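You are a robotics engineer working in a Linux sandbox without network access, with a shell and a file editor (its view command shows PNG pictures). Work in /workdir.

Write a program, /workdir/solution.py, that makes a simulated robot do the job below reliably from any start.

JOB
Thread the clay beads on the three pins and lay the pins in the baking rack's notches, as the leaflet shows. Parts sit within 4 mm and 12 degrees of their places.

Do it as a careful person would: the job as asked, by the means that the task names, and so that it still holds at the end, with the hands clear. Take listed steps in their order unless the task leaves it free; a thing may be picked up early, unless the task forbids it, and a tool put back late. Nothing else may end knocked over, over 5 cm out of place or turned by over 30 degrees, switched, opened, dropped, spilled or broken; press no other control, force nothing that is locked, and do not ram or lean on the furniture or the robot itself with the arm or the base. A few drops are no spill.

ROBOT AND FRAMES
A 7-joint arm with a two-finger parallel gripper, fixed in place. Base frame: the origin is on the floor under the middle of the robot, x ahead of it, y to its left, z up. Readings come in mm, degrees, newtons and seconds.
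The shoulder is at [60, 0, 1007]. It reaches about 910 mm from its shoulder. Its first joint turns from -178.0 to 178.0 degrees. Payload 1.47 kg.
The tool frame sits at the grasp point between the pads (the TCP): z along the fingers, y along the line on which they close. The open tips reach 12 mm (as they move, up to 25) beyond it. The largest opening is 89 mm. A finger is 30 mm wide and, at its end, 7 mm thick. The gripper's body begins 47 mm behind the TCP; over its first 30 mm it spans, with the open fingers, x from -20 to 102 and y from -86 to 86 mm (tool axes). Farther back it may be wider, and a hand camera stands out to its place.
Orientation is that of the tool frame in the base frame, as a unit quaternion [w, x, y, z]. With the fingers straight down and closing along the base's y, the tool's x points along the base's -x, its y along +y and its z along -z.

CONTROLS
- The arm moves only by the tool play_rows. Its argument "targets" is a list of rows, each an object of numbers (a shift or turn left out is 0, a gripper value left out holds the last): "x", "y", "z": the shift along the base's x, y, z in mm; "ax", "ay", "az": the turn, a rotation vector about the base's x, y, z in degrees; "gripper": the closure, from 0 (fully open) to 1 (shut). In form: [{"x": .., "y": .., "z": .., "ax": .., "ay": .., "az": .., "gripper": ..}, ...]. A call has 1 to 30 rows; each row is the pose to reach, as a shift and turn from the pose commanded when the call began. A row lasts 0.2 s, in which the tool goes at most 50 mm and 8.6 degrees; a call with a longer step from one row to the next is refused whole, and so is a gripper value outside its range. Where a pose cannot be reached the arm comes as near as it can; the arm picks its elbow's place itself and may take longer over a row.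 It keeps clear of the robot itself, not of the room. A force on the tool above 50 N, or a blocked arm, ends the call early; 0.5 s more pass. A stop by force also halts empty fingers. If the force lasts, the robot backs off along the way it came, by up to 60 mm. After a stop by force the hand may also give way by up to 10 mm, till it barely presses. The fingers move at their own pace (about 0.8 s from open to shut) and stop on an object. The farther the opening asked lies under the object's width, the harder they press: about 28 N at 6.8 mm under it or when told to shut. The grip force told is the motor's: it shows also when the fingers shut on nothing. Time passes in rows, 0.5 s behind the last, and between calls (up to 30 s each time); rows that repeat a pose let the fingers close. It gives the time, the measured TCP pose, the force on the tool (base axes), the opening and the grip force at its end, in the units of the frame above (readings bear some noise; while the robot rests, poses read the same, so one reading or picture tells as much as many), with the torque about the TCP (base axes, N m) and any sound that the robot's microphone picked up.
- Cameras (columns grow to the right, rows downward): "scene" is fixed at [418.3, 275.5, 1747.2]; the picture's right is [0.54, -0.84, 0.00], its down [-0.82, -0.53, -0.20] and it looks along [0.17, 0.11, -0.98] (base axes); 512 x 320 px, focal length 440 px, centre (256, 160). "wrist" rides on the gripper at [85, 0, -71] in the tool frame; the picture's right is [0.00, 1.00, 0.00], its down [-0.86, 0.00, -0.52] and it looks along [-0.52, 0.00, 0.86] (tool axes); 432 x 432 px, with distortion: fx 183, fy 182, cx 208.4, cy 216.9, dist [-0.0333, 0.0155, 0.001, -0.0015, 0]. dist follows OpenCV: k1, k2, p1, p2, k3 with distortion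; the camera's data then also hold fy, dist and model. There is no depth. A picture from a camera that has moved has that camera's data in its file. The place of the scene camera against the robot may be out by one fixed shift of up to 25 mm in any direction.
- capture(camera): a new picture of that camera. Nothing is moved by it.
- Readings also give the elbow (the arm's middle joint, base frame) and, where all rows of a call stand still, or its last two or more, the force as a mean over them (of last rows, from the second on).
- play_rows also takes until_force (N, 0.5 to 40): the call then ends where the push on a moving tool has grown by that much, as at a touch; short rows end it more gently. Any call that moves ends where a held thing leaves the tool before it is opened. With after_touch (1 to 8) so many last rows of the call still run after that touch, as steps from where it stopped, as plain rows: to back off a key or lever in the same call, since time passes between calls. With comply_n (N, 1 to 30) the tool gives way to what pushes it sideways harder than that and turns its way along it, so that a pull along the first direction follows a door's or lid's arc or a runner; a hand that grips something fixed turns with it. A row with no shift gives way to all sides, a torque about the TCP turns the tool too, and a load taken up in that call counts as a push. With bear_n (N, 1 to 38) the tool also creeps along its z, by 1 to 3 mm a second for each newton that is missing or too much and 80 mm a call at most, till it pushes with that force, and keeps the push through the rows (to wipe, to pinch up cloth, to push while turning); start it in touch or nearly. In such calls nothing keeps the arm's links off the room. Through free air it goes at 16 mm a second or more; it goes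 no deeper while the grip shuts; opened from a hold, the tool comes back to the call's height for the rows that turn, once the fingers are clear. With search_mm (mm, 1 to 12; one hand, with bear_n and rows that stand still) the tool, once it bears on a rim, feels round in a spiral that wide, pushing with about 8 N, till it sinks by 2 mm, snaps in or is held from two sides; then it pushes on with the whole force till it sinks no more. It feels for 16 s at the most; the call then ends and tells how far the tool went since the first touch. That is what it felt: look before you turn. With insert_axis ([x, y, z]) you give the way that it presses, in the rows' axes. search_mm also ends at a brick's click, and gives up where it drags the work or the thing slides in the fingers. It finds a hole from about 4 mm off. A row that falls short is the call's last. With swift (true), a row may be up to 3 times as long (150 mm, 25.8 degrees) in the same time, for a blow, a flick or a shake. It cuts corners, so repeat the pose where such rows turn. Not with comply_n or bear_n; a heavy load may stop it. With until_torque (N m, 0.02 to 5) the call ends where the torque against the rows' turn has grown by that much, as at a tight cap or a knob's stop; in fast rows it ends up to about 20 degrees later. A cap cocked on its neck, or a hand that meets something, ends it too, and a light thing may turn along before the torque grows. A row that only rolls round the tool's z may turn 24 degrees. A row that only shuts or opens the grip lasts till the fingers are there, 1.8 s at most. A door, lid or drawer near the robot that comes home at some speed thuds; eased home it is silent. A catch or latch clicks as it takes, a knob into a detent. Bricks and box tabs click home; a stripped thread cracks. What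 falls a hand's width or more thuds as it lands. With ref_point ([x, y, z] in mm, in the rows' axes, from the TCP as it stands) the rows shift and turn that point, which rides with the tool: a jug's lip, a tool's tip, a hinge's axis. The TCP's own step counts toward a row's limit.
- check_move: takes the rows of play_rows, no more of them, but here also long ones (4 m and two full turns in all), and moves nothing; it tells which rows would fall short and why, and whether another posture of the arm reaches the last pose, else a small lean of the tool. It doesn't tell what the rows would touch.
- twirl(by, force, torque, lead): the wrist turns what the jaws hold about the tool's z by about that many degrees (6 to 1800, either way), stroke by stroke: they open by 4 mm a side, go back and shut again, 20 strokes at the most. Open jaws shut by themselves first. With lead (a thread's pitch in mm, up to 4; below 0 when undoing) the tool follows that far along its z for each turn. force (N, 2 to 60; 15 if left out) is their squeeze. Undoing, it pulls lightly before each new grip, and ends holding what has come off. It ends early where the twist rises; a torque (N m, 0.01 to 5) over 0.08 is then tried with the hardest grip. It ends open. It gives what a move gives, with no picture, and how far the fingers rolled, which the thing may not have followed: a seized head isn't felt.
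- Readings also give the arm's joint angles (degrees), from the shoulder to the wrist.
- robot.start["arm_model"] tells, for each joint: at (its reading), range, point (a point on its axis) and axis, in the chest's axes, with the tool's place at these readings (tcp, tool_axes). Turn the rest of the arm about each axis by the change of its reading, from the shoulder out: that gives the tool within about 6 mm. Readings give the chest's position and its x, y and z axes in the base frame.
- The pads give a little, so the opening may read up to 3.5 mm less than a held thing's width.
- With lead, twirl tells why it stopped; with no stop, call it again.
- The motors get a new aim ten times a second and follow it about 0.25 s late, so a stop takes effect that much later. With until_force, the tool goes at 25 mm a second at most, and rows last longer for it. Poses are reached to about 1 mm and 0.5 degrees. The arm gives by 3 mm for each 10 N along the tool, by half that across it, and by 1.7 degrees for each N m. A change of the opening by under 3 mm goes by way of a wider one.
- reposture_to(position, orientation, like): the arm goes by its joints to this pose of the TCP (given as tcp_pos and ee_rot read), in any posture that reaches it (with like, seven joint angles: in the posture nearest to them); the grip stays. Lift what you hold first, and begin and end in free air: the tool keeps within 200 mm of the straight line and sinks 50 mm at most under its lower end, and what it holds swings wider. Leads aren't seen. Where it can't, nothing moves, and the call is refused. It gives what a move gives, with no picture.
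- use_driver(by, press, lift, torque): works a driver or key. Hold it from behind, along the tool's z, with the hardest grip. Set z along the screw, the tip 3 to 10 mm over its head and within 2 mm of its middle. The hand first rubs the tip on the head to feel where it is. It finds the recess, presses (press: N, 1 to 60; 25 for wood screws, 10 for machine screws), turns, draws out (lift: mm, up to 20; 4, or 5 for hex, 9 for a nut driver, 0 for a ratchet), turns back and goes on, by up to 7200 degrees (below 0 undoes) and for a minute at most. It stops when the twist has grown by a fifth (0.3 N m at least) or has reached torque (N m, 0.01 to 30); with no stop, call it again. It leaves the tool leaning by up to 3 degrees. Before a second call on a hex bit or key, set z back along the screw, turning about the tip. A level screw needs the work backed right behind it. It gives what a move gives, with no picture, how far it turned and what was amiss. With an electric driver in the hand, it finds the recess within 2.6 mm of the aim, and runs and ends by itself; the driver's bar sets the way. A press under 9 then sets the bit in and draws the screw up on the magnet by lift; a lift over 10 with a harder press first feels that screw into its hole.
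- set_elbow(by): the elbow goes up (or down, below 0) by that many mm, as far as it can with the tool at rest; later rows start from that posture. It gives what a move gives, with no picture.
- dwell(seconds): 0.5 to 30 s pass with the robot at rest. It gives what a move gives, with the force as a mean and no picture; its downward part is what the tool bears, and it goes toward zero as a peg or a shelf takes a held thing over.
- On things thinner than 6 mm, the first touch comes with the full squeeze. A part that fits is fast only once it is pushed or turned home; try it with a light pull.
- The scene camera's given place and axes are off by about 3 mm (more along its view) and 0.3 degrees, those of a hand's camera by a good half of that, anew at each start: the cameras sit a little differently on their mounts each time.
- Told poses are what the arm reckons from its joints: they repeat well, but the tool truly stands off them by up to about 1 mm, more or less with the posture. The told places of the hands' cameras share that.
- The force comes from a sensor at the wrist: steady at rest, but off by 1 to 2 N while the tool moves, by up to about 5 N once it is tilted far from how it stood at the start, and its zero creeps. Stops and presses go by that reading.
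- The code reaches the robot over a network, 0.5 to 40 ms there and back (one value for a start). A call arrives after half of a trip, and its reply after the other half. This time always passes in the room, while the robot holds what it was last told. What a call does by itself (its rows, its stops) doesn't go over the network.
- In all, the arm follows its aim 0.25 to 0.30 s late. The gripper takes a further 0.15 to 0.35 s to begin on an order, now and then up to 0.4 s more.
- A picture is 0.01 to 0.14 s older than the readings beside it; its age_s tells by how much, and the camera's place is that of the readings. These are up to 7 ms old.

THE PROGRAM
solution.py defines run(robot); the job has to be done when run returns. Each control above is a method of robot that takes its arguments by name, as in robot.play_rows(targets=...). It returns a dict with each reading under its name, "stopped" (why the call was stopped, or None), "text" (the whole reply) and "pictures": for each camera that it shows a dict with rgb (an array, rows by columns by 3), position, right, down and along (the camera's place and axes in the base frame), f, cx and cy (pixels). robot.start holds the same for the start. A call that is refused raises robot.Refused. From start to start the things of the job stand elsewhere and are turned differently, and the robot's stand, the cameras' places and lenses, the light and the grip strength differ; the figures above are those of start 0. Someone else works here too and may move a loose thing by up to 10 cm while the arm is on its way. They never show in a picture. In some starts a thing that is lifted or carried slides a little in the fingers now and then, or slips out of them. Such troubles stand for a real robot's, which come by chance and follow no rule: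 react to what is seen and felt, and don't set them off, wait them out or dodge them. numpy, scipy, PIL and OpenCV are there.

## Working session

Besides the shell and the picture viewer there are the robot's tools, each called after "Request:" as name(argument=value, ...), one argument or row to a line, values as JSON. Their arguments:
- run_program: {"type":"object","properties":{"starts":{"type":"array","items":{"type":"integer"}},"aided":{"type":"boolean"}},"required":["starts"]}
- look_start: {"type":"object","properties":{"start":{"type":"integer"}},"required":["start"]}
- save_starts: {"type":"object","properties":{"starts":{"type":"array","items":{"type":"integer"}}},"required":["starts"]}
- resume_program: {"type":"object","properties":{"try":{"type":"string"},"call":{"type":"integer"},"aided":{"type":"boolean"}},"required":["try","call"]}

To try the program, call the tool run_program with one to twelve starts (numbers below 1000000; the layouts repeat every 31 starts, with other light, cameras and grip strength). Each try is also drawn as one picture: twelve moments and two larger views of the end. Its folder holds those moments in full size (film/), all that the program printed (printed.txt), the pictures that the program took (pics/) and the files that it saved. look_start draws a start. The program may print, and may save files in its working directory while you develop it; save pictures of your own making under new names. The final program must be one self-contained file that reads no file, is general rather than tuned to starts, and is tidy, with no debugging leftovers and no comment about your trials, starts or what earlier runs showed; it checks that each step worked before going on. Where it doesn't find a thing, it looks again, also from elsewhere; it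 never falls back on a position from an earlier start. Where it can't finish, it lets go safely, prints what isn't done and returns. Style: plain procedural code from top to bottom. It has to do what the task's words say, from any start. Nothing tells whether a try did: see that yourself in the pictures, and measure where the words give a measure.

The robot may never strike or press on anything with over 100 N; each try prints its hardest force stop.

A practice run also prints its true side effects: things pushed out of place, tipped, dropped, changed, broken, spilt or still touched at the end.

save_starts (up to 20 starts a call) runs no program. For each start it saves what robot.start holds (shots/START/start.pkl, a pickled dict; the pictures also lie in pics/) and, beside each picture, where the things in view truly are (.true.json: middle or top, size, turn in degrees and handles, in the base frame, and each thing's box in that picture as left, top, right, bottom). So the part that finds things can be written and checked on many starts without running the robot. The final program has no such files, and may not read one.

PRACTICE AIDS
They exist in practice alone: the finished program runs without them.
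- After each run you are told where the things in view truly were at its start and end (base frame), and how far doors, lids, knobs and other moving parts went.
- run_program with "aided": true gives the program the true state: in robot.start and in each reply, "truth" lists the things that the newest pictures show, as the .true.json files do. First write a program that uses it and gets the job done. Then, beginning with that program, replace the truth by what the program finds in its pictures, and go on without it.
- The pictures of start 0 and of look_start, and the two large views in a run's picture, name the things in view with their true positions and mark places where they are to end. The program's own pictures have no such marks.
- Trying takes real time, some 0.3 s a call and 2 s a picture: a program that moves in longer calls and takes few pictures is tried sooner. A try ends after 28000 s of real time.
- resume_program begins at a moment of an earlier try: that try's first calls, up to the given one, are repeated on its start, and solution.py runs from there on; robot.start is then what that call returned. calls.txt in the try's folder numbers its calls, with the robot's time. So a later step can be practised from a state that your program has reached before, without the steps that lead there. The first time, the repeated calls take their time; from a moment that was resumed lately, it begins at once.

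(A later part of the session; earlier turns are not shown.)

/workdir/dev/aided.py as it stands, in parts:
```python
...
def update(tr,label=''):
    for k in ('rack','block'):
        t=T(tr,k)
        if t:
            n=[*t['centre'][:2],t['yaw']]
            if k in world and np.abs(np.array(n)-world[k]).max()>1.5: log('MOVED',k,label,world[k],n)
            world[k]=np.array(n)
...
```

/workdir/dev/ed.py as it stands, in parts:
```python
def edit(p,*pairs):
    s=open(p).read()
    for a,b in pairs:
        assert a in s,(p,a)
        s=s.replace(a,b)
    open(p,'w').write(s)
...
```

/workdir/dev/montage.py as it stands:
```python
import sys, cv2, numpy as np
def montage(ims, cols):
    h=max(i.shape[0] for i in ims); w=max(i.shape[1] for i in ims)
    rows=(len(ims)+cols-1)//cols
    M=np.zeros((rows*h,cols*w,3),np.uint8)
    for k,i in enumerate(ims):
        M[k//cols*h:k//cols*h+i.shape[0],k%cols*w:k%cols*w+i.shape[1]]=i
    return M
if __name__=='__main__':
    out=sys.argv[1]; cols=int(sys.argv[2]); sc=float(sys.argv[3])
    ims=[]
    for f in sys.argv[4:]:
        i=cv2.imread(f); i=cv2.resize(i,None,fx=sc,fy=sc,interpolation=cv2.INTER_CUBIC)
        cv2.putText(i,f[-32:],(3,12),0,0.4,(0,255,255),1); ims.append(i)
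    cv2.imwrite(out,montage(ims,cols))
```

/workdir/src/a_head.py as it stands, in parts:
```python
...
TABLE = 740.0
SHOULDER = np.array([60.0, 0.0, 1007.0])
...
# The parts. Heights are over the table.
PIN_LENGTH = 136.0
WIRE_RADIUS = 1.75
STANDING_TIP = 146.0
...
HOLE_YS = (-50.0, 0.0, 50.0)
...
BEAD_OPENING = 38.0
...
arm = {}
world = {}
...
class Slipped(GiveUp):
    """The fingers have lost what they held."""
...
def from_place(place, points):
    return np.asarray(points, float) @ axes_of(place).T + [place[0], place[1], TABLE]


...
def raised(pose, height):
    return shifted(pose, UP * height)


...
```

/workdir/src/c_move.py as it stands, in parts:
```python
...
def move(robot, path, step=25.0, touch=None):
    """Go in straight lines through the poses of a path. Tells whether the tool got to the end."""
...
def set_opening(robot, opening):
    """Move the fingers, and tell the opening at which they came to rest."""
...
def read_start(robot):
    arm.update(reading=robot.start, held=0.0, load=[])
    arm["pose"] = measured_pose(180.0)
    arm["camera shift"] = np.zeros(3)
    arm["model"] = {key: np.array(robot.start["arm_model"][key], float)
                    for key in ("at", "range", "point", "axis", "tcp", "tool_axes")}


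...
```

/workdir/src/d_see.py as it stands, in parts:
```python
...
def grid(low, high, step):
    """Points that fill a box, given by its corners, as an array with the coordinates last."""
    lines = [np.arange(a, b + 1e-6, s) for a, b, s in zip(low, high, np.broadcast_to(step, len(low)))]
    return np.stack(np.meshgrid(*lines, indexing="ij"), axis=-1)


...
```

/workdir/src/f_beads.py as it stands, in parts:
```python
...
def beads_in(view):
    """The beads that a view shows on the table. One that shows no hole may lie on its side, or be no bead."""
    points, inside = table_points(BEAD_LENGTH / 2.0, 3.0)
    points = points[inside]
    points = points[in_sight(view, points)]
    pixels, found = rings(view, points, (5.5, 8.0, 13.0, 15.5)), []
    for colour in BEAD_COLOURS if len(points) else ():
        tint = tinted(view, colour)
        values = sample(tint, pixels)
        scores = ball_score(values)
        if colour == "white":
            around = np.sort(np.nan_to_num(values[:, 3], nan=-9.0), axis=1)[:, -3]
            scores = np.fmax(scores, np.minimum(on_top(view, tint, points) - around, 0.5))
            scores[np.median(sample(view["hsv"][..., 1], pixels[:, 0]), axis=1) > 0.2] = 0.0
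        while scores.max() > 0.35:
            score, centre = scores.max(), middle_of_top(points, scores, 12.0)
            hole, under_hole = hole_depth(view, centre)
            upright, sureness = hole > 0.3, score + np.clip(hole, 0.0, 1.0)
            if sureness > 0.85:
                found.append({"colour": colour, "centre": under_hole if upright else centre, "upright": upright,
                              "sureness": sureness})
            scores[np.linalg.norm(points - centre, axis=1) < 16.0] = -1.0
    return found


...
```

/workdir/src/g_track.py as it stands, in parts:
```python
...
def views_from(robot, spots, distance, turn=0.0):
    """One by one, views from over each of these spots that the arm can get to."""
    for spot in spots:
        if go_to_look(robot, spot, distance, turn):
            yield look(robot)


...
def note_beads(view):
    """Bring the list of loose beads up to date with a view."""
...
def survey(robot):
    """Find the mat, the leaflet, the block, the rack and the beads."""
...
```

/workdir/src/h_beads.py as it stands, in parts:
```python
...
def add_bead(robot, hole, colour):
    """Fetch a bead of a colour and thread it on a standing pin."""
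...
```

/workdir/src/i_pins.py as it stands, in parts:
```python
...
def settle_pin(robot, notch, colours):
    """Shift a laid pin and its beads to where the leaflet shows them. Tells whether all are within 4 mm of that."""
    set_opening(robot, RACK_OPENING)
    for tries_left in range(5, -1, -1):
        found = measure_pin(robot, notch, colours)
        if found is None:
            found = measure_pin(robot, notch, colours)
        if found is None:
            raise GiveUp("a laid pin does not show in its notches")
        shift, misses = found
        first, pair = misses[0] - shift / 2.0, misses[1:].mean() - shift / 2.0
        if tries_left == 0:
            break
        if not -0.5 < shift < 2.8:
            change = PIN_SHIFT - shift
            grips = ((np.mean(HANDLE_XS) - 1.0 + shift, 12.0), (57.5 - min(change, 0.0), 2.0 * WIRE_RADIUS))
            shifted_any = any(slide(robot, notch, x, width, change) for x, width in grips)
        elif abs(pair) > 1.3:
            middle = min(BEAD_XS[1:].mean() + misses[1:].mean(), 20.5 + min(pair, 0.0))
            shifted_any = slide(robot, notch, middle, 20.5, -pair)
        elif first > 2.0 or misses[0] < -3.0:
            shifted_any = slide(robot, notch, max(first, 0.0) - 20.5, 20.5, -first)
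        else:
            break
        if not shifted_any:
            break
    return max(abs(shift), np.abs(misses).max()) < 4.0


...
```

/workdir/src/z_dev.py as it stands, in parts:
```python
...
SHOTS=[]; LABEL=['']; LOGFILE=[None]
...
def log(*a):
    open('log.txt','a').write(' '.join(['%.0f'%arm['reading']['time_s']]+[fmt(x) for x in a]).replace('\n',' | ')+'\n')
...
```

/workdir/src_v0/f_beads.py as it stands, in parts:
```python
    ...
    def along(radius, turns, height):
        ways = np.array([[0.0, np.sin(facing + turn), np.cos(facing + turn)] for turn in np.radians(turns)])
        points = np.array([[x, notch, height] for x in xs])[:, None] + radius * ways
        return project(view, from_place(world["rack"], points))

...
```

```bash
cd /workdir && cat src/b_clear.py src/c_move.py
```

```text
# ---------------------------------------------------------------- room to move

def balls(start, end, radius, count):
    return [(*point, radius) for point in np.linspace(start, end, count)]


def hand_balls(opening, load=()):
    """The fingers, the hand, its camera, the wrist and a load as balls in the tool frame."""
    half = opening / 2.0
    hand = []
    for side, x in itertools.product((-1, 1), (-11.5, -4.0, 4.0, 11.5)):
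        hand += balls((x, side * (half + 3.5), 21.5), (x, side * (half + 5.0), 0.0), 4.0, 4)
    for side, x in itertools.product((-1, 1), (-8.0, 8.0)):
        hand += balls((x, side * (half + 8), -8), (x, side * (half + 12), -35), 10.0, 3)
        hand += balls((x, side * (half + 22), -45), (x, side * (52 + half / 2), -75), 11.0, 3)
    hand += balls((0, -38, -66), (0, 38, -66), 22.0, 5)
    hand += balls((0, -28, -95), (0, 28, -95), 30.0, 3)
    hand += balls((0, -18, -130), (0, 18, -130), 38.0, 2)
    hand += balls((-38, 0, -108), (-38, 0, -135), 23.0, 2)
    hand += balls((45, 0, -122), (75, 0, -98), 12.0, 3) + [(93.0, 0.0, -82.0, 24.0)]
    hand += balls((0, 0, -165), (0, 0, -250), 42.0, 3)
    hand += [(*(76.0 * heading(a) - 247.0 * UP), 46.0) for a in range(0, 360, 45)]
    return np.array([*hand, *load])


def box(place, low, high, tilt=0.0):
    """A box, given by two corners in a place's frame, tilted about that frame's y."""
    axes = axes_of(place) @ Rotation.from_euler("y", tilt, degrees=True).as_matrix()
    low, high = np.array(low, float), np.array(high, float)
    return from_place(place, [0, 0, 0]) + axes @ (low + high) / 2.0, axes, (high - low) / 2.0


def room_boxes():
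    """Boxes for the walls, the leaflet and the other kit on the table."""
    mat = world["mat"]
    return [box(mat, (-2000, -900, -800), (2000, -348, 2000)),
            box(mat, (370, -900, -800), (900, 2000, 2000)),
            box(world["leaflet"], (-3, -LEAFLET_HALF_WIDTH - 4, -20), (200, 900, 315), tilt=LEAFLET_LEAN),
            box(mat, (-150, 325, 0), (150, 800, 42))]


def rack_boxes(rack):
    boxes = [box(rack, (*-RACK_HALF, 0), (*RACK_HALF, RACK_FLOOR)), box(rack, (-40, -75, 0), (40, 75, 46))]
    return boxes + [box(rack, (-82, y - 6, 28), (57, y + 6, 40)) for y in world["laid"]]


def block_boxes(block, but=()):
    boxes = [box(block, (*-BLOCK_HALF, 0), (*BLOCK_HALF, BLOCK_TOP))]
    for y, beads in world["standing"].items():
        if y not in but:
            top = STANDING_COLLAR + BEAD_LENGTH * len(beads)
            boxes += [box(block, (-2, y - 2, 0), (2, y + 2, STANDING_TIP)), box(block, (-8, y - 8, 0), (8, y + 8, top))]
    return boxes


def obstacles(but=()):
    """Boxes round all that the hand must not touch, but for the things named."""
    if "block" not in world or "rack" not in world:
        return room_boxes() + [box(world["mat"], (-400, -350, 0), (200, 350, STANDING_TIP))]
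    boxes = room_boxes() + block_boxes(world["block"], but) + ([] if "rack" in but else rack_boxes(world["rack"]))
    for bead in world["beads"]:
        if not any(bead is other for other in but):
            boxes.append(box([*bead["centre"][:2], 0.0], (-9, -9, 0), (9, 9, BEAD_LENGTH)))
    return boxes


def gaps(positions, axes, shape, boxes):
    """For each place of the tool, the least gap between a shape of balls and the boxes or the table."""
    points = np.einsum("kij,bj->kbi", axes, shape[:, :3]) + positions[:, None]
    radii = shape[:, 3]
    gap = (points[..., 2] - TABLE - radii)[:, radii > 10.5].min(1)
    for middle, box_axes, half in boxes:
        outside = np.abs((points - middle) @ box_axes) - half
        distance = np.linalg.norm(np.maximum(outside, 0.0), axis=-1) + np.minimum(outside.max(-1), 0)
        gap = np.minimum(gap, (distance - radii).min(1))
    return gap


def clearance(poses, shape, boxes):
    axes = np.array([tool_axes(pose) for pose in poses])
    return gaps(np.array(poses)[:, :3], axes, shape, boxes).min()


def spare_reach(pose):
    """How much farther the arm could stretch at this pose."""
    along = tool_axes(pose)[:, 2]
    back = pose[:3] - 247.0 * along - SHOULDER
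    depth = back @ along
    return 649.0 - np.hypot(depth, np.linalg.norm(back - depth * along) - 76.0)


def roomy(options, room, wanted):
    """The options with the room wanted, in their order, then the tighter ones, the best first."""
    tight = []
    for option in options:
        gap = room(option)
        if gap >= wanted:
            yield option
        elif gap > 0.0:
            tight.append((gap, option))
    for _, option in sorted(tight, key=lambda entry: -entry[0]):
        yield option



# ---------------------------------------------------------------- the arm's joints

def forward(postures):
    """The tool's positions and axes for rows of joint angles."""
    model = arm["model"]
    count = len(postures)
    positions = np.tile(model["tcp"], (count, 1))
    turns = Rotation.from_matrix(np.tile(model["tool_axes"].T, (count, 1, 1)))
    for k in reversed(range(7)):
        change = np.outer(postures[:, k] - model["at"][k], model["axis"][k])
        turn = Rotation.from_rotvec(change, degrees=True)
        positions = turn.apply(positions - model["point"][k]) + model["point"][k]
        turns = turn * turns
    return positions + arm["reading"]["chest position"], turns


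def steady(joints):
    """The arm cannot hold still where both its shoulder and its wrist are straight."""
    return np.hypot(joints[1], joints[5]) > 14.0


def solve_posture(pose, joints):
    """Joint angles near these that reach a pose with the elbow up, and how awkward they are."""
    low, high = arm["model"]["range"].T + [[8.0], [-8.0]]
    wanted = Rotation.from_matrix(tool_axes(pose)).inv()
    for _ in range(40):
        postures = joints + np.vstack([np.zeros(7), 0.01 * np.eye(7)])
        positions, turns = forward(postures)
        errors = np.hstack([positions - pose[:3], 5.0 * (turns * wanted).as_rotvec(degrees=True),
                            postures * [0.002, 0.0, 0.02, 0.0, 0.002, 0.0, 0.002],
                            0.3 * (postures - np.clip(postures, low, high))])
        slope = (errors[1:] - errors[0]).T / 0.01
        step = np.linalg.solve(slope.T @ slope + 1e-4 * np.eye(7), -slope.T @ errors[0])
        if np.abs(step).max() < 0.1:
            break
        joints = joints + step * min(1.0, 20.0 / np.abs(step).max())
    reached = np.linalg.norm(errors[0, :6]) < 1.0 and np.abs(errors[0, 13:]).max() < 0.9
    return joints, np.linalg.norm(errors[0, 6:]) if reached and steady(joints) and abs(joints[2]) < 60.0 else np.inf


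def posture_for(pose, near):
    """The handiest posture for a pose, for an arm that comes from the posture near, or None."""
    out = outward(pose)
    roll = wrap(out - pose[3])
    seeds = [near] + [np.array([out, 20.0, 0.0, 110.0, twist, bend, np.clip(last, -160.0, 160.0)])
                      for twist, bend, last in ((0.0, 40.0, roll), (0.0, -30.0, roll),
                                                (-70.0 * np.sign(roll), 40.0, roll * 2.0),
                                                (0.0, 40.0, roll - 360.0 * np.sign(roll)))]
    solved = [solve_posture(pose, seed) for seed in seeds]
    costs = [awkward + 0.001 * np.abs(joints - near).max() for joints, awkward in solved]
    return solved[np.argmin(costs)][0] if np.isfinite(min(costs)) else None


def swept(start, goal):
    """The tool's positions and axes while the joints go evenly from one posture to another."""
    positions, turns = forward(np.linspace(start, goal, 3 + int(np.abs(goal - start).sum() / 6.0)))
    return positions, turns.as_matrix()


def stray(positions):
    """How far a way leaves the straight line between its ends."""
    line = np.linspace(positions[0], positions[-1], 30)
    return np.linalg.norm(positions[:, None] - line, axis=-1).min(1).max()


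# ---------------------------------------------------------------- moving

def measured():
    """The tool's position and axes as last read."""
    w, x, y, z = arm["reading"]["ee_rot"]
    return np.array(arm["reading"]["tcp_pos"]), Rotation.from_quat([x, y, z, w]).as_matrix()


def pose_of(position, axes, near_azimuth):
    azimuth, roll, lean = Rotation.from_matrix(axes * [1.0, -1.0, -1.0]).as_euler("ZXY", degrees=True)
    return np.r_[position, near_azimuth + wrap(azimuth - near_azimuth), -lean, roll]


def measured_pose(near_azimuth):
    return pose_of(*measured(), near_azimuth)


def joint_angles():
    return np.array(arm["reading"]["joint angles"])


def arrived(robot, pose):
    """After a call that was to end at a pose: let the arm settle, and tell whether it is there."""
    stopped = arm["reading"]["stopped"]
    if not stopped and np.linalg.norm(measured()[0] - pose[:3]) > 1.5:
        log("settle", measured_pose(pose[3]) - pose)  # DEV
        arm["reading"] = robot.dwell(seconds=1.0)
    miss = measured_pose(pose[3]) - pose
    there = not stopped and np.linalg.norm(miss[:3]) < 5.0 and np.abs(miss[3:]).max() < 3.0
    arm["pose"] = pose + (0.25 if there else 1.0) * miss
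    log("at" if there else "SHORT", pose, miss, np.round(arm["reading"]["joint angles"]), arm["reading"]["contact_force"], arm["reading"]["width"], str(stopped or "")[:60])  # DEV
    if arm["reading"]["width"] < 0.5 * arm["held"]:
        arm.update(held=0.0, load=[])
        raise Slipped("the fingers have lost what they held")
    return there


def rows_for(poses):
    """Rows that take the tool from the commanded pose through these poses."""
    start = arm["pose"]
    rows = []
    for pose in poses:
        turn = Rotation.from_matrix(tool_axes(pose) @ tool_axes(start).T).as_rotvec(degrees=True)
        rows.append(dict(zip(("x", "y", "z", "ax", "ay", "az"),
                             map(float, np.r_[pose[:3] - start[:3], turn]))))
    return rows


def move(robot, path, step=25.0, touch=None):
    """Go in straight lines through the poses of a path. Tells whether the tool got to the end."""
    poses = steps_along([arm["pose"], *path], step, 6.0)
    guard = {} if touch is None else {"until_force": touch}
    for first in range(0, len(poses), 30):
        part = poses[first:first + 30]
        arm["reading"] = robot.play_rows(targets=rows_for(part), **guard)
        if not arrived(robot, part[-1]):
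            return False
    return True


def set_opening(robot, opening):
    """Move the fingers, and tell the opening at which they came to rest."""
    arm.update(held=0.0, load=[])
    closure = float(np.clip(1.0 - opening / FULL_OPENING, 0.0, 1.0))
    arm["reading"] = robot.play_rows(targets=[{"gripper": closure}])
    log("grip", opening, arm["reading"]["width"], arm["reading"]["gripper_force"], arm["reading"]["contact_force"])  # DEV
    return arm["reading"]["width"]


def grip(robot, least, most):
    """Shut the fingers, and tell whether they hold a thing of such a width."""
    width = set_opening(robot, 0.0)
    arm["held"] = width if least < width < most else 0.0
    return arm["held"] > 0.0


def unwound(pose):
    """The same pose, with its azimuth within half a turn of outward."""
    return np.r_[pose[:3], outward(pose) + wrap(pose[3] - outward(pose)), pose[4:]]


def over(pose, height):
    """A pose at least that high over the table, drawn in toward the shoulder if the reach asks for it."""
    via = raised(pose, max(0.0, TABLE + height - pose[2]))
    while spare_reach(via) < 30.0 and np.linalg.norm(via[:2] - SHOULDER[:2]) > 350.0:
        via = shifted(via, -10.0 * heading(outward(via)))
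    return via


def plans(start, joints, goal, last):
    """Lists of stops (pose, posture) from a start to a goal: the direct way, then ever higher ones."""
    yield [(start, joints), (goal, last)]
    for height in (120.0, 180.0, 240.0, 300.0, 360.0):
        ups, downs = [], []
        for vias, pose, near in ((ups, start, joints), (downs, goal, last)):
            via = over(pose, height)
            posture, awkward = solve_posture(via, near)
            if np.isfinite(awkward) and via[2] > pose[2] + 10.0:
                vias.append((via, posture))
        for vias in (downs, ups, ups + downs):
            if vias:
                yield [(start, joints), *vias, (goal, last)]


def leg_room(posture, next_posture, shape, boxes):
    """The room to spare between two postures. Close to either, the room that the hand has there is enough."""
    positions, axes = swept(posture, next_posture)
    if stray(positions) > 190.0 or positions[:, 2].min() < positions[[0, -1], 2].min() - 45.0:
        return -np.inf
    gap = np.minimum(gaps(positions, axes, shape, boxes), positions[:, 2] - FINGER_TIP - TABLE)
    needed = np.full(len(gap), WIDE_BERTH)
    for end in (0, -1):
        away = np.linalg.norm(positions - positions[end], axis=1)
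        needed = np.minimum(needed, gap[end] - 3.0 + 0.1 * away)
    return (gap - needed).min()


def routes(start, joints, goal, shape, boxes):
    """The clear ways from a start to a goal, each as a list of stops."""
    def room(stops):
        vias = [clearance([pose], shape, boxes) - WIDE_BERTH for pose, _ in stops[1:-1]]
        return 8.0 + min(vias + [leg_room(a[1], b[1], shape, boxes) for a, b in zip(stops, stops[1:])])

    last = posture_for(goal, joints)
    return roomy([] if last is None else plans(unwound(start), joints, unwound(goal), last), room, 8.0)


def reposture(robot, pose, posture):
    """Ask the arm to go by its joints. Tells whether it took the order."""
    x, y, z, w = Rotation.from_matrix(tool_axes(pose)).as_quat()
    log("leg", np.round(posture))  # DEV
    try:
        arm["reading"] = robot.reposture_to(position=pose[:3].tolist(), like=posture.tolist(),
                                            orientation=[float(v) for v in (w, x, y, z)])
    except robot.Refused as refusal:
        log("REFUSED", pose, str(refusal)[:160])  # DEV
        return False
    return True


def go_by_joints(robot, pose, posture, halvings=3):
    """Go evenly to a posture. A way is taken in halves if it is refused, or so bent that the arm might pick another."""
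    start = joint_angles()
    if stray(swept(start, posture)[0]) < 60.0 and reposture(robot, pose, posture):
        there = arrived(robot, pose)
        if arm["reading"]["stopped"]:
            log("BUMPED")  # DEV
            print("The hand met something on its way.")
            move(robot, [raised(arm["pose"], 80.0)], step=10.0)
        return there
    middle = max((start + share * (posture - start) for share in (0.5, 0.4, 0.6, 0.3, 0.7, 0.2, 0.8)), key=steady)
    if halvings == 0 or not steady(middle):
        return False
    positions, turns = forward(middle[None])
    halfway = pose_of(positions[0], turns.as_matrix()[0], pose[3])
    return go_by_joints(robot, halfway, middle, halvings - 1) and go_by_joints(robot, pose, posture, halvings - 1)


def travel(robot, goal, then=()):
    """Take the hand to a pose from which it can go on through the poses in then. Tells whether it is there."""
    shape = hand_balls(arm["reading"]["width"], arm["load"])
    for attempt in range(3):
        ways = routes(arm["pose"], joint_angles(), goal, shape, obstacles())
        stops = next(itertools.islice(ways, attempt, None), None)
        if stops is None or any(np.isinf(solve_posture(pose, stops[-1][1])[1]) for pose in then):
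            log("no route", goal, stops is None)  # DEV
            return False
        if all(go_by_joints(robot, pose, posture) for pose, posture in stops[1:]):
            arm["pose"][3] = goal[3] + wrap(arm["pose"][3] - goal[3])
            return True
    return False


def room_on(way, shape, boxes):
    """The least room and reach that the hand has on a way through poses."""
    spare = min(spare_reach(pose) for pose in way) - 5.0
    return spare if spare < 0.0 else min(spare, clearance([way[0], *steps_along(way, 15.0, 10.0)], shape, boxes))


def reach(robot, poses, way_to, wanted, but=(), opening=None):
    """Choose among poses, and go to where the way to the chosen one begins. Gives that pose, or None.

    The first pose is taken whose way has the room wanted from all but the things named: for the
    hand as it is, or for an empty one with the opening given.
    """
    shape = hand_balls(opening) if opening else hand_balls(arm["reading"]["width"], arm["load"])
    boxes = obstacles(but)
    for pose in itertools.islice(roomy(poses, lambda pose: room_on(way_to(pose), shape, boxes), wanted), 16):
        first, *then = way_to(pose)
        if travel(robot, first, then):
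            log("reached", pose, room_on(way_to(pose), shape, boxes))  # DEV
            return pose
    log("NO REACH")  # DEV
    return None


def rest_pose():
    """A pose in free air from which the hand camera sees the whole mat and the leaflet's foot."""
    azimuth = outward(world["mat"])
    return np.r_[SHOULDER[:2] + 470.0 * heading(azimuth)[:2], TABLE + 320.0, azimuth, 30.0, 0.0]


def read_start(robot):
    arm.update(reading=robot.start, held=0.0, load=[])
    arm["pose"] = measured_pose(180.0)
    arm["camera shift"] = np.zeros(3)
    arm["model"] = {key: np.array(robot.start["arm_model"][key], float)
                    for key in ("at", "range", "point", "axis", "tcp", "tool_axes")}


def leave_start(robot):
    """Go to the rest pose: first clear of the wall, then unwinding the wrist and raising the elbow."""
    rest = rest_pose()
    move(robot, [np.r_[rest[:3], arm["pose"][3:]]], step=40.0)
    unwinding = arm["pose"][3] + arm["reading"]["joint angles"][6]
    move(robot, [np.r_[rest[:3], unwinding + wrap(rest[3] - unwinding), 0.0, 0.0]])
    arm["reading"] = robot.set_elbow(by=300.0)
    arrived(robot, arm["pose"])
    if not travel(robot, rest):
        raise GiveUp("the arm finds no way to the mat")


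def go_to_look(robot, point, distance, turn=0.0):
    """Bring the camera about that far over a point, with the point clear of the fingers in its picture."""
    sight = np.array([-0.19, 0.0, 0.98])
    options = sorted(itertools.product(range(-120, 121, 20), (0, 10, 20, 30, -10), (0, 30, 60, 100)),
                     key=lambda o: abs(o[0] - turn) / 3.0 + abs(o[1]) * 1.5 + o[2] * 0.7)
    poses = (tool_pose(point, CAMERA_ON_TOOL + sight * (distance + more), outward(point) + aside, 11.0 + slant)
             for aside, slant, more in options)
    return reach(robot, poses, lambda pose: [pose], 20.0) is not None
```

```bash
cd /workdir && cat src/d_see.py src/e_mat.py
```

```text
# ---------------------------------------------------------------- pictures

def project(view, points):
    """The columns and rows at which a view shows points."""
    offsets = np.asarray(points, float) - view["position"]
    depth = np.maximum(offsets @ view["along"], 1e-3)
    x = np.clip(offsets @ view["right"] / depth, -2.0, 2.0)
    y = np.clip(offsets @ view["down"] / depth, -2.0, 2.0)
    k1, k2, p1, p2, k3 = view["dist"]
    r2 = x * x + y * y
    radial = 1.0 + r2 * (k1 + r2 * (k2 + r2 * k3))
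    columns = view["cx"] + view["f"] * (x * radial + 2.0 * p1 * x * y + p2 * (r2 + 2.0 * x * x))
    rows = view["cy"] + view["fy"] * (y * radial + 2.0 * p2 * x * y + p1 * (r2 + 2.0 * y * y))
    return np.stack([columns, rows], axis=-1)


def sample(image, pixels):
    """An image's values at columns and rows: NaN outside it and where the hand is in the way."""
    flat = pixels.reshape(-1, 2).astype(np.float32)
    padded = np.vstack([flat, np.zeros((-len(flat) % 512, 2), np.float32)]).reshape(-1, 512, 2)
    values = cv2.remap(image, padded, None, cv2.INTER_LINEAR, borderValue=(np.nan,) * 3)
    return values.reshape(-1, *image.shape[2:])[:len(flat)].reshape(pixels.shape[:-1] + image.shape[2:])


def view_of(picture):
    """A camera's data with its picture, as floats."""
    view = {key: np.array(picture[key], float) for key in ("position", "right", "down", "along", "f", "cx", "cy")}
    view["fy"] = picture.get("fy") or picture["f"]
    view["dist"] = (0.0,) * 5 if picture.get("dist") is None else picture["dist"]
    view["rgb"] = np.asarray(picture["rgb"], np.float32) + 3.0
    return view


def grid(low, high, step):
    """Points that fill a box, given by its corners, as an array with the coordinates last."""
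    lines = [np.arange(a, b + 1e-6, s) for a, b, s in zip(low, high, np.broadcast_to(step, len(low)))]
    return np.stack(np.meshgrid(*lines, indexing="ij"), axis=-1)


def climb(score, start, steps, finest):
    """Climb a score from a start, in ever finer steps. Gives the top and its score."""
    best, steps = np.array(start, float), np.array(steps, float)
    around = grid([-1] * len(best), [1] * len(best), 1).reshape(-1, len(best))
    for _ in range(60):
        trials = best + around * steps
        scores = score(trials)
        if scores.max() > scores[len(around) // 2]:
            best = trials[scores.argmax()]
        elif steps[0] > finest:
            steps = steps / 2.0
        else:
            break
    return best, scores.max()


def middle_of_top(points, scores, radius):
    """The weighted middle of the points round the one that scores best."""
    near = np.linalg.norm(points - points[scores.argmax()], axis=1) < radius
    floor = 0.75 * scores.max() + 0.25 * max(np.median(scores), min(scores.max(), 0.0))
    weights = np.maximum(scores[near] - floor, 0.0) + 1e-9
    return weights @ points[near] / weights.sum()


def placed(places, points):
    """Points of a thing in the base frame, for each of several places."""
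    turn = np.radians(places[:, 2, None])
    x, y, z = np.asarray(points, float).T
    return np.stack([places[:, 0, None] + np.cos(turn) * x - np.sin(turn) * y,
                     places[:, 1, None] + np.sin(turn) * x + np.cos(turn) * y,
                     np.broadcast_to(TABLE + z, (len(places), len(z)))], axis=-1)


def tinted(view, colour):
    """How much each pixel of a view has of a colour: 0 to 1, or for white a measure of its brightness."""
    if colour == "white":
        return np.log(view["rgb"].min(-1)) / 0.35
    hue, spread, saturation = TINTS[colour]
    hsv = view["hsv"]
    share = np.minimum(hsv[..., 1] / saturation, 1.0) * np.exp(-(wrap(hsv[..., 0] - hue) / spread) ** 2)
    return np.where(np.isnan(view["rgb"][..., 0]), np.float32(np.nan), share)


def softened(rgb, blur):
    """A picture for judging contrasts: smoothed, with its dark parts lifted, and 1 at its middle brightness."""
    return cv2.GaussianBlur(np.sqrt(rgb / np.nanmedian(rgb[::8, ::8])), (0, 0), blur)


def hidden(view, points, boxes):
    """Which points lie behind or in one of these boxes, seen from a view."""
    behind = np.zeros(points.shape[:-1], bool)
    for middle, axes, half in boxes:
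        start = (view["position"] - middle) @ axes
        sight = (points - view["position"]) @ axes + 1e-9
        cuts = np.stack([(-half - start) / sight, (half - start) / sight])
        enters, leaves = cuts.min(0).max(-1), cuts.max(0).min(-1)
        behind |= (enters < leaves) & (enters < 0.995) & (leaves > 0.0)
    return behind


def best_rectangles(plan, points, half, band, count=1):
    """The places and scores of rectangles that best hold a plan's high values, with low ones round them."""
    step = points[1, 0, 0] - points[0, 0, 0]
    reach = step * np.ceil(np.hypot(*(half + band)) / step)
    offsets = grid((-reach, -reach, 0), (reach, reach, 0), step)[:, :, 0]
    yaws, scores = np.arange(-90.0, 90.0, 4.0), []
    for yaw in yaws:
        outside = (np.abs(offsets @ axes_of([0, 0, yaw]))[..., :2] - half).max(-1)
        inner, outer = outside < 0.0, (outside >= 0.0) & (outside < band)
        kernel = (inner / inner.sum() - outer / outer.sum()).astype(np.float32)
        scores.append(cv2.filter2D(plan.astype(np.float32), -1, kernel, borderType=cv2.BORDER_CONSTANT))
    turns, scores, found = np.argmax(scores, axis=0), np.max(scores, axis=0), []
    for _ in range(count):
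        top = np.unravel_index(scores.argmax(), scores.shape)
        found.append((np.r_[points[top][:2], yaws[turns[top]]], float(scores[top])))
        scores[np.linalg.norm(points - points[top], axis=-1) < half.max()] = -np.inf
    return found


def pieces(corners, longest):
    """A line through corners, cut into pieces: an array of their two ends."""
    corners = np.array(corners, float)
    cuts = [np.linspace(a, b, 1 + int(np.ceil(np.linalg.norm(b - a) / longest))) for a, b in zip(corners, corners[1:])]
    return np.vstack([np.stack([cut[:-1], cut[1:]], axis=1) for cut in cuts])


def rim(half, height, longest, middle=(0.0, 0.0)):
    """The pieces of a level rectangle."""
    signs = ((-1, -1), (1, -1), (1, 1), (-1, 1), (-1, -1))
    return pieces([(*(middle + np.multiply(half, sign)), height) for sign in signs], longest)


def edge_score(views, place, edges, width, boxes=()):
    """A score for places near this one: the mean contrast across a thing's edges, so many pixels to each side."""
    shares = np.linspace(0.12, 0.88, 5)[:, None]
    points = edges[:, None, 0] * (1.0 - shares) + edges[:, None, 1] * shares
    probes = []
    for view in views:
        pixels = project(view, from_place(place, points))
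        run = pixels[:, -1] - pixels[:, 0]
        length = np.linalg.norm(run, axis=1)
        image = softened(view["rgb"], 0.5 * width)
        clear = np.isfinite(sample(image, pixels)).all((1, 2)) & (length > 3.0)
        clear &= ~hidden(view, from_place(place, points), boxes).any(1)
        if clear.any():
            across = (run[:, ::-1] * [-1, 1])[clear] / length[clear, None]
            probes.append((view, image, points[clear], width * across[:, None]))

    def score(places):
        contrasts = [np.zeros((len(places), 0))]
        for view, image, shown, across in probes:
            pixels = project(view, placed(places, shown.reshape(-1, 3))).reshape(len(places), -1, 5, 2)
            steps = np.nan_to_num(sample(image, pixels + across) - sample(image, pixels - across)).mean(2)
            contrasts.append(np.tanh(np.linalg.norm(steps, axis=-1) / 0.4))
        contrasts = np.hstack(contrasts)
        return contrasts.sum(1) / max(contrasts.shape[1], 0.3 * len(edges))

    return score


def fit_edges(views, place, edges, boxes_at, widths):
    """Fit a thing's edges, ever finer. Gives its place and how much that stands out from places beside it."""
    for width in widths:
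        score = edge_score(views, place, edges, width, boxes_at(place))
        trials = place + grid((-4, -4, -1), (4, 4, 1), 1).reshape(-1, 3) * [width, width, 0.7 * width]
        place, top = climb(score, trials[score(trials).argmax()], np.array([0.5, 0.5, 0.4]) * width, 0.12 * width)
    beside = place + 5.0 * np.array([heading(place[2] + turn) for turn in (45, 135, 225, 315)])
    return place, top - score(beside).mean()


def on_finger(points, opening, side):
    """Points that are given from the middle of a finger's inner tip edge, in the tool frame."""
    tip = np.interp(opening, (20.0, 38.0, 65.0, FULL_OPENING), (24.7, 23.8, 19.5, 12.0))
    return (np.asarray(points, float) + [0.0, opening / 2.0, tip]) * [1.0, side, 1.0]


def hand_view(picture, opening):
    """A view of the hand camera: its colours balanced on the hand's grey body, and the hand blanked."""
    view = view_of(picture)
    view["tool axes"] = axes = np.column_stack([view["right"], view["down"], view["along"]]) @ CAMERA_AXES
    view["tool"] = position = view["position"] - axes @ CAMERA_ON_TOOL
    view["position"] = view["position"] + axes @ arm["camera shift"]
    body = np.median(view["rgb"][-45:-5, 130:-130], axis=(0, 1))
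    view["whole"] = view["rgb"] * (body.mean() / body).astype(np.float32)
    view["hsv"] = cv2.cvtColor(cv2.GaussianBlur(view["whole"], (0, 0), 0.6), cv2.COLOR_RGB2HSV)
    hand = np.zeros(view["rgb"].shape[:2], np.uint8)
    for side in (-1, 1):
        outline = project(view, on_finger(FINGER_OUTLINE, opening, side) @ axes.T + position)
        cv2.fillPoly(hand, [np.round(outline).astype(np.int32)], 1)
    hand[int(project(view, position + axes @ [20.0, 0.0, -39.0])[1]):] = 1
    hand = cv2.dilate(hand, np.ones((7, 7), np.uint8))
    view["rgb"] = np.where(hand[..., None] > 0, np.float32(np.nan), view["whole"])
    return view


def look(robot):
    """A new view of the hand camera, taken once the arm has come to rest."""
    arm["reading"] = robot.dwell(seconds=0.5)
    reply = robot.capture(camera="wrist")
    keep_shot(reply)  # DEV
    return hand_view(reply["pictures"]["wrist"], arm["reading"]["width"])


def camera_shift(views):
    """How far the hand camera sits off its told place, from the open fingers' outline in these views."""
    view = views[-1]
    image = np.max([other["whole"].mean(-1) for other in views], axis=0)
    image = cv2.GaussianBlur(np.minimum(image, 0.8 * np.median(image)), (0, 0), 0.8)
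    edges = [(np.linspace(start, end, count), out) for start, end, count, out in FINGER_EDGES]
    inside, outside = (np.vstack([on_finger(points + way * np.array(out), FULL_OPENING, side)
                                  for points, out in edges for side in (-1, 1)]) for way in (-1, 1))

    def score(shifts):
        inner, outer = (sample(image, project(view, (points - shifts[:, None]) @ view["tool axes"].T + view["tool"]))
                        for points in (inside, outside))
        return (outer - inner).sum(1)

    trials = grid((-5, -5, -5), (5, 5, 5), 1.0).reshape(-1, 3)
    return climb(score, trials[score(trials).argmax()], (0.5, 0.5, 0.5), 0.05)[0]


# ---------------------------------------------------------------- finding the mat, the leaflet, the block and the rack

def rough_mat(views):
    """The place of the dark, bluish mat, or None."""
    points = grid((-100, -1000, TABLE), (1100, 1000, TABLE), 8.0)[:, :, 0]
    votes = np.zeros(points.shape[:2])
    for view in views:
        colours = np.log(sample(cv2.blur(view["rgb"], (3, 3)), project(view, points)))
        colours -= np.nanmedian(colours, axis=(0, 1))
        bluer = colours[..., 2] - colours[..., 0]
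        votes += np.where((bluer > 0.1) & (colours[..., 1] < -0.2), 2.0, -1.0 * np.isfinite(bluer))
    place, score = best_rectangles(np.sign(votes), points, MAT_HALF, 40.0)[0]
    place[2] = outward(place) + wrap(2.0 * (place[2] - outward(place))) / 2.0
    log("rough mat", place, score)  # DEV
    return place if score > 0.5 else None


def fit_outline(views, place, points, darker, spans):
    """Fit an outline whose points have a darker side, within ever smaller spans. Gives its place and contrast."""
    images = [np.log(view["rgb"][..., 0]) for view in views]
    for span in spans:
        offsets = grid((-1, -1, -1), (1, 1, 1), (0.1, 0.1, 0.5)).reshape(-1, 3)
        trials = place + offsets * [span, span, min(span / 10.0, 3.0)]
        bright, dark = (placed(trials, points + way * max(span / 8.0, 2.5) * darker) for way in (-1, 1))
        steps = [sample(image, project(view, bright)) - sample(image, project(view, dark))
                 for view, image in zip(views, images)]
        contrasts = np.nansum(np.clip(steps, -0.1, 0.6), axis=(0, 2)) / len(points)
        place = trials[contrasts.argmax()]
    return place, contrasts.max()


def fit_mat(views, place):
    """The mat's place, from its near edge and its sides."""
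    x, y = MAT_HALF
    points = np.vstack([np.linspace((-x, -y, 0), (-x, y, 0), 30), np.linspace((-x, -y, 0), (x, -y, 0), 30),
                        np.linspace((-x, y, 0), (x / 2.0, y, 0), 30)])
    darker = np.repeat([(1, 0, 0), (0, 1, 0), (0, -1, 0)], 30, axis=0)
    return fit_outline(views, place, points, darker, (50.0, 10.0))[0]


def fit_leaflet(views):
    """The place of the middle of the white leaflet's foot. Unseen, it is given plenty of room."""
    y, rise = LEAFLET_HALF_WIDTH, np.array([np.sin(np.radians(LEAFLET_LEAN)), 0.0, np.cos(np.radians(LEAFLET_LEAN))])
    side = np.outer(np.linspace(5.0, 130.0, 20), rise)
    points = np.vstack([np.linspace((0, -y, 0), (0, y, 0), 30), side + (0, -y, 0), side + (0, y, 0)])
    darker = np.repeat([-rise, (0, -1, 0), (0, 1, 0)], (30, 20, 20), axis=0)
    guess, nearest = (np.r_[from_place(world["mat"], spot)[:2], world["mat"][2]] for spot in ([130, 20, 0], [70, -40, 0]))
    place, contrast = fit_outline(views, guess, points, darker, (100.0, 30.0, 10.0)) if views else (None, 0.0)
    log("leaflet", place, float(contrast))  # DEV
    return place if contrast > 0.15 else nearest


def table_points(height, step):
    """A grid over the part of the table where the job's things may be."""
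    corners = from_place(world["mat"], grid((-425, -350, height), (370, 325, height), (795, 675, 1)).reshape(-1, 3))
    points = grid(corners.min(0), corners.max(0), step)[:, :, 0]
    return points, (np.abs(to_place(world["mat"], points)[..., :2] - [-27.0, -12.0]) < [398.0, 338.0]).all(-1)


def plan_of(views, colour, height, step):
    """A map of a colour at a height over the table, and its points."""
    points, inside = table_points(height, step)
    shares = np.array([np.where(hidden(view, points, room_boxes()[2:3]), np.nan,
                                sample(tinted(view, colour), project(view, points))) for view in views])
    return np.nansum(shares, axis=0) / np.maximum(np.isfinite(shares).sum(0), 1) * inside, points


def fit_block(views, place):
    edges = np.vstack([rim(BLOCK_HALF, BLOCK_TOP, 20.0), rim(BLOCK_HALF, 0.0, 50.0)])
    return fit_edges(views, place, edges, block_boxes, (2.0, 1.2))


def rough_block(views):
    """The place of the wooden block, up to half a turn, or None."""
    plan, points = plan_of(views, "wood", BLOCK_TOP - 6.0, 4.0)
    place, score = best_rectangles(plan, points, BLOCK_HALF, 12.0)[0]
    log("rough block", place, score)  # DEV
    return fit_block(views, place)[0] if score > 0.35 else None


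def rack_walls(rack):
    walls = [box(rack, (x - 1.2, -75, 0), (x + 1.2, 75, 45)) for x in (-38.5, 38.5)]
    return walls + [box(rack, (-82, y - 10, 24), (36, y + 10, 42)) for y in world["laid"]]


def fit_rack(views, place):
    edges = [rim(RACK_HALF, RACK_FLOOR, 22.0), rim(LABEL_HALF, RACK_FLOOR, 15.0, (0.0, LABEL_Y))]
    for x in (-40.0, -37.0, 37.0, 40.0):
        edges += [pieces([(x, a, 46), (x, b, 46)], 18.0) for a, b in ((-75, -57.5), (-42.5, -7.5), (7.5, 42.5), (57.5, 75))]
        edges += [pieces([(x, -75, 46), (x, -75, RACK_FLOOR), (x, 75, RACK_FLOOR), (x, 75, 46)], 50.0)]
    return fit_edges(views, place, np.vstack(edges), rack_walls, (2.0, 1.0))


def rough_rack(views):
    """The place of the rack, which its red label gives away, or None."""
    plan, points = plan_of(views, "red", RACK_FLOOR, 2.5)
    fits = []
    for label, score in best_rectangles(plan, points, LABEL_HALF, 7.0, count=3):
        for yaw in (label[2], label[2] + 180.0) if score > 0.12 else ():
            fits.append(fit_rack(views, np.r_[label[:2] - LABEL_Y * heading(yaw + 90.0)[:2], yaw]))
            log("rough rack", score, *fits[-1])  # DEV
    place, quality = max(fits, key=lambda fit: fit[1], default=(None, 0.0))
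    return place if quality > 0.1 else None
```

```bash
cd /workdir && cat dev/t5.py dev/lib.py dev/ed.py; ls runs | tail -12
```

```text
exec(open('/workdir/dev/lib.py').read().replace("exec(compile(src,","exec(compile(src.replace('sureness > 0.85','sureness > 0.3').replace('\"sureness\": sureness}','\"sureness\": sureness,\"score\":score,\"hole\":hole}'),"))
from multiprocessing import Pool
def job(r):
    S=loadshots(r); out=[]; crops=[]
    for i,s in enumerate(S):
        if 'block' not in s['world'] or 'rack' not in s['world'] or not s['label'].startswith(('go_over_bead','fetch_bead','survey')): continue
        world.clear(); world.update(s['world']); arm['camera shift']=s['shift']; v=V(s)
        found=beads_in(v)
        lying=[t for t in s['truth'] if 'clay bead' in t['name'] and 40<t['tilt']<140 and t['centre'][2]<755]
        for t in lying:
            c=np.array(t['centre'])
            if not in_sight(v,c[None])[0]: continue
            m=[b for b in found if np.linalg.norm(b['centre']-c)<12 and b['colour'] in t['name']]
            d=np.linalg.norm(c-v['position'])
            out.append(('L',r,i,t['name'][:3],d,m[0]['score'] if m else 0,m[0]['hole'] if m else 0,np.linalg.norm(m[0]['centre']-c) if m else 0))
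            if d<260:
                x,y=project(v,c).astype(int); im=bgr(v['whole'])[max(y-22,0):y+22,max(x-22,0):x+22]
                if im.shape[:2]==(44,44): crops.append(text(cv2.resize(im,None,fx=3,fy=3),'%.2f %.2f'%out[-1][5:7]))
        for b in found:
            if not any(b['colour'] in t['name'] and 'clay bead' in t['name'] and np.linalg.norm(b['centre']-t['centre'])<14 for t in s['truth']):
                out.append(('F',r,i,b['colour'][:3],np.linalg.norm(b['centre']-v['position']),b['score'],b['hole'],0))
    return out,crops
with Pool(8) as p: R=p.map(job,runs('031','021','028'))
out=sum((a for a,b in R),[]); save(sum((b for a,b in R),[])[:24],8)
for r in runs('031'):
    print(r,' '.join('%s d%.0f %.2f/%.2f e%.0f;'%o[3:] for o in out if o[0]=='L' and o[1]==r))
F=[o for o in out if o[0]=='F']
for c in ('red','ora','yel','gre','blu','pur','whi'):
    f=sorted([o for o in F if o[3]==c],key=lambda o:-o[5]); print(c,len(f),sum(o[5]>0.45 for o in f),sum(o[5]>0.55 for o in f),' '.join('%.2f/%.2f d%.0f'%(o[5],o[6],o[4]) for o in f[:8]))
import sys,pickle,glob,json,numpy as np,cv2
sys.path.insert(0,'/workdir/dev')
from montage import montage
src=''.join(open(f).read() for f in sorted(glob.glob('/workdir/src/[a-y]_*.py')))
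exec(compile(src,'/workdir/src/all','exec'))
def log(*a): pass
def start_of(s): return pickle.load(open(f'/workdir/shots/{s}/start.pkl','rb'))
def truth_of(s):
    out={}
    for c in ('scene','wrist'):
        t=json.load(open(f'/workdir/shots/{s}/pics/000_{c}.true.json'))
        t=t if isinstance(t,list) else t.get('things',t.get('truth'))
        for x in t: out[(x['name'],tuple(x['centre']))]=x
    return list(out.values())
def loadshots(run):
    S=pickle.load(open(glob.glob('/workdir/runs/%s/shots.pkl'%run)[0],'rb'))
    for s in S: s['rgb']=cv2.imdecode(s['png'],1)
    return S
def bgr(rgb,gain=1.3): return np.ascontiguousarray(np.clip(np.nan_to_num(rgb)*gain,0,255).astype(np.uint8)[:,:,::-1])
def text(im,t,at=(3,12)): cv2.putText(im,str(t),at,0,0.45,(0,255,255),1); return im
def save(ims,cols,name='a.png'): cv2.imwrite('/workdir/view/'+name,montage(ims,cols))
np.set_printoptions(suppress=True,precision=1,linewidth=200)
arm['camera shift']=np.zeros(3)
def V(s): return hand_view(s,s['width'])
def T(tr,name,near=None):
    c=[t for t in tr if name in t['name']]
    if near is not None: c.sort(key=lambda t:np.linalg.norm(np.array(t['centre'])-near))
    return c[0] if c else None
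def runs(*pats): return [d.split('/')[-1] for p in pats for d in sorted(glob.glob('/workdir/runs/'+p+'*')) if glob.glob(d+'/shots.pkl')]
def calibrate(S):
    arm['camera shift']=np.zeros(3); arm['camera shift']=camera_shift([V(s) for s in S if s['width']>87][:6]); return arm['camera shift']
def draw(im,view,place,edges,col,sc=1,off=(0,0)):
    for a,b in (project(view,from_place(place,edges))-off+0.5)*sc-0.5:
        if np.abs([a,b]).max()<3000: cv2.line(im,tuple((a*16).astype(int).tolist()),tuple((b*16).astype(int).tolist()),col,1,cv2.LINE_AA,4)
    return im
def place(t): return np.array([*t['centre'][:2],t['yaw']])
def diff(p,t,sym=360): return None if p is None else np.r_[p[:2]-t[:2],(p[2]-t[2]+sym/2)%sym-sym/2]
def edit(p,*pairs):
    s=open(p).read()
    for a,b in pairs:
        assert a in s,(p,a)
        s=s.replace(a,b)
    open(p,'w').write(s)
def cut(p,start,end,new=''):
    s=open(p).read(); i=s.index(start); j=s.index(end,i+1) if end else len(s)
    open(p,'w').write(s[:i]+new+s[j:])
030_start13
030_start16
030_start3
030_start5
030_start7
030_start9
031_start0
031_start12
031_start17
031_start20
031_start4
031_start8
```

```bash
cd /workdir && python3 - <<'E'
import sys; sys.path.insert(0,'dev')
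from ed import *
edit('src/f_beads.py',('            if sureness > 0.85:\n','            if sureness > 0.85 or colour != "white":\n'))
edit('src/i_pins.py',('misses[0] < -3.0','misses[0] < -2.3'))
edit('src/a_head.py',('PIN_LENGTH = 136.0\n',''))
edit('src/d_see.py',('    reach = step * np.ceil','    span = step * np.ceil'),('grid((-reach, -reach, 0), (reach, reach, 0), step)','grid((-span, -span, 0), (span, span, 0), step)'),
 ('        run = pixels[:, -1] - pixels[:, 0]\n        length = np.linalg.norm(run, axis=1)','        along = pixels[:, -1] - pixels[:, 0]\n        length = np.linalg.norm(along, axis=1)'),('(run[:, ::-1]','(along[:, ::-1]'))
E
cat > dev/x_drop3.py <<'E'

real_fetch=fetch_bead; FAULT=[None]
def fetch_bead(robot,colour,last):
    lean=real_fetch(robot,colour,last)
    f,FAULT[0]=FAULT[0],None
    if f:
        move(robot,[raised(arm['pose'],f)]); set_opening(robot,BEAD_OPENING); log('DROP',colour,f); raise Slipped('test')
    return lean
def run(robot):
    read_start(robot); world.clear(); world.update(beads=[], laid=[], standing={hole: [] for hole in HOLE_YS})
    try:
        survey(robot)
        rng=np.random.default_rng(int(abs(world['rack'][0])*10))
        colours=[['orange','purple','blue'],['yellow','green','purple'],['green','blue','orange']][rng.integers(3)]
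        hole = min(world["standing"], key=lambda y: np.linalg.norm(from_place(world["block"], [0, y, 0]) - SHOULDER))
        for colour,f in zip(colours,[rng.uniform(-30,0),rng.uniform(0,40),rng.uniform(30,100)]):
            FAULT[0]=f
            try:
                add_bead(robot, hole, colour)
                log('DROP recovered')
            except GiveUp as e: log('DROP NOT recovered',e)
        for k in range(2):
            FAULT[0]=rng.uniform(0,30)
            try: fetch_bead(robot,'white',None)
            except Slipped: pass
            p=arm['pose'][:3].copy()
            robot.dwell(seconds=2.0)
            for v in views_from(robot,[np.r_[p[:2],TABLE]],300.0): note_beads(v)
            for v in views_from(robot,[np.r_[p[:2],TABLE]],170.0): note_beads(v)
    except Exception: log('CRASH',traceback.format_exc()[-300:])
    finally: pickle.dump(SHOTS,open('shots.pkl','wb'))
E
dev/mk.sh dev/x_drop3.py
```

```text
(no output)
```

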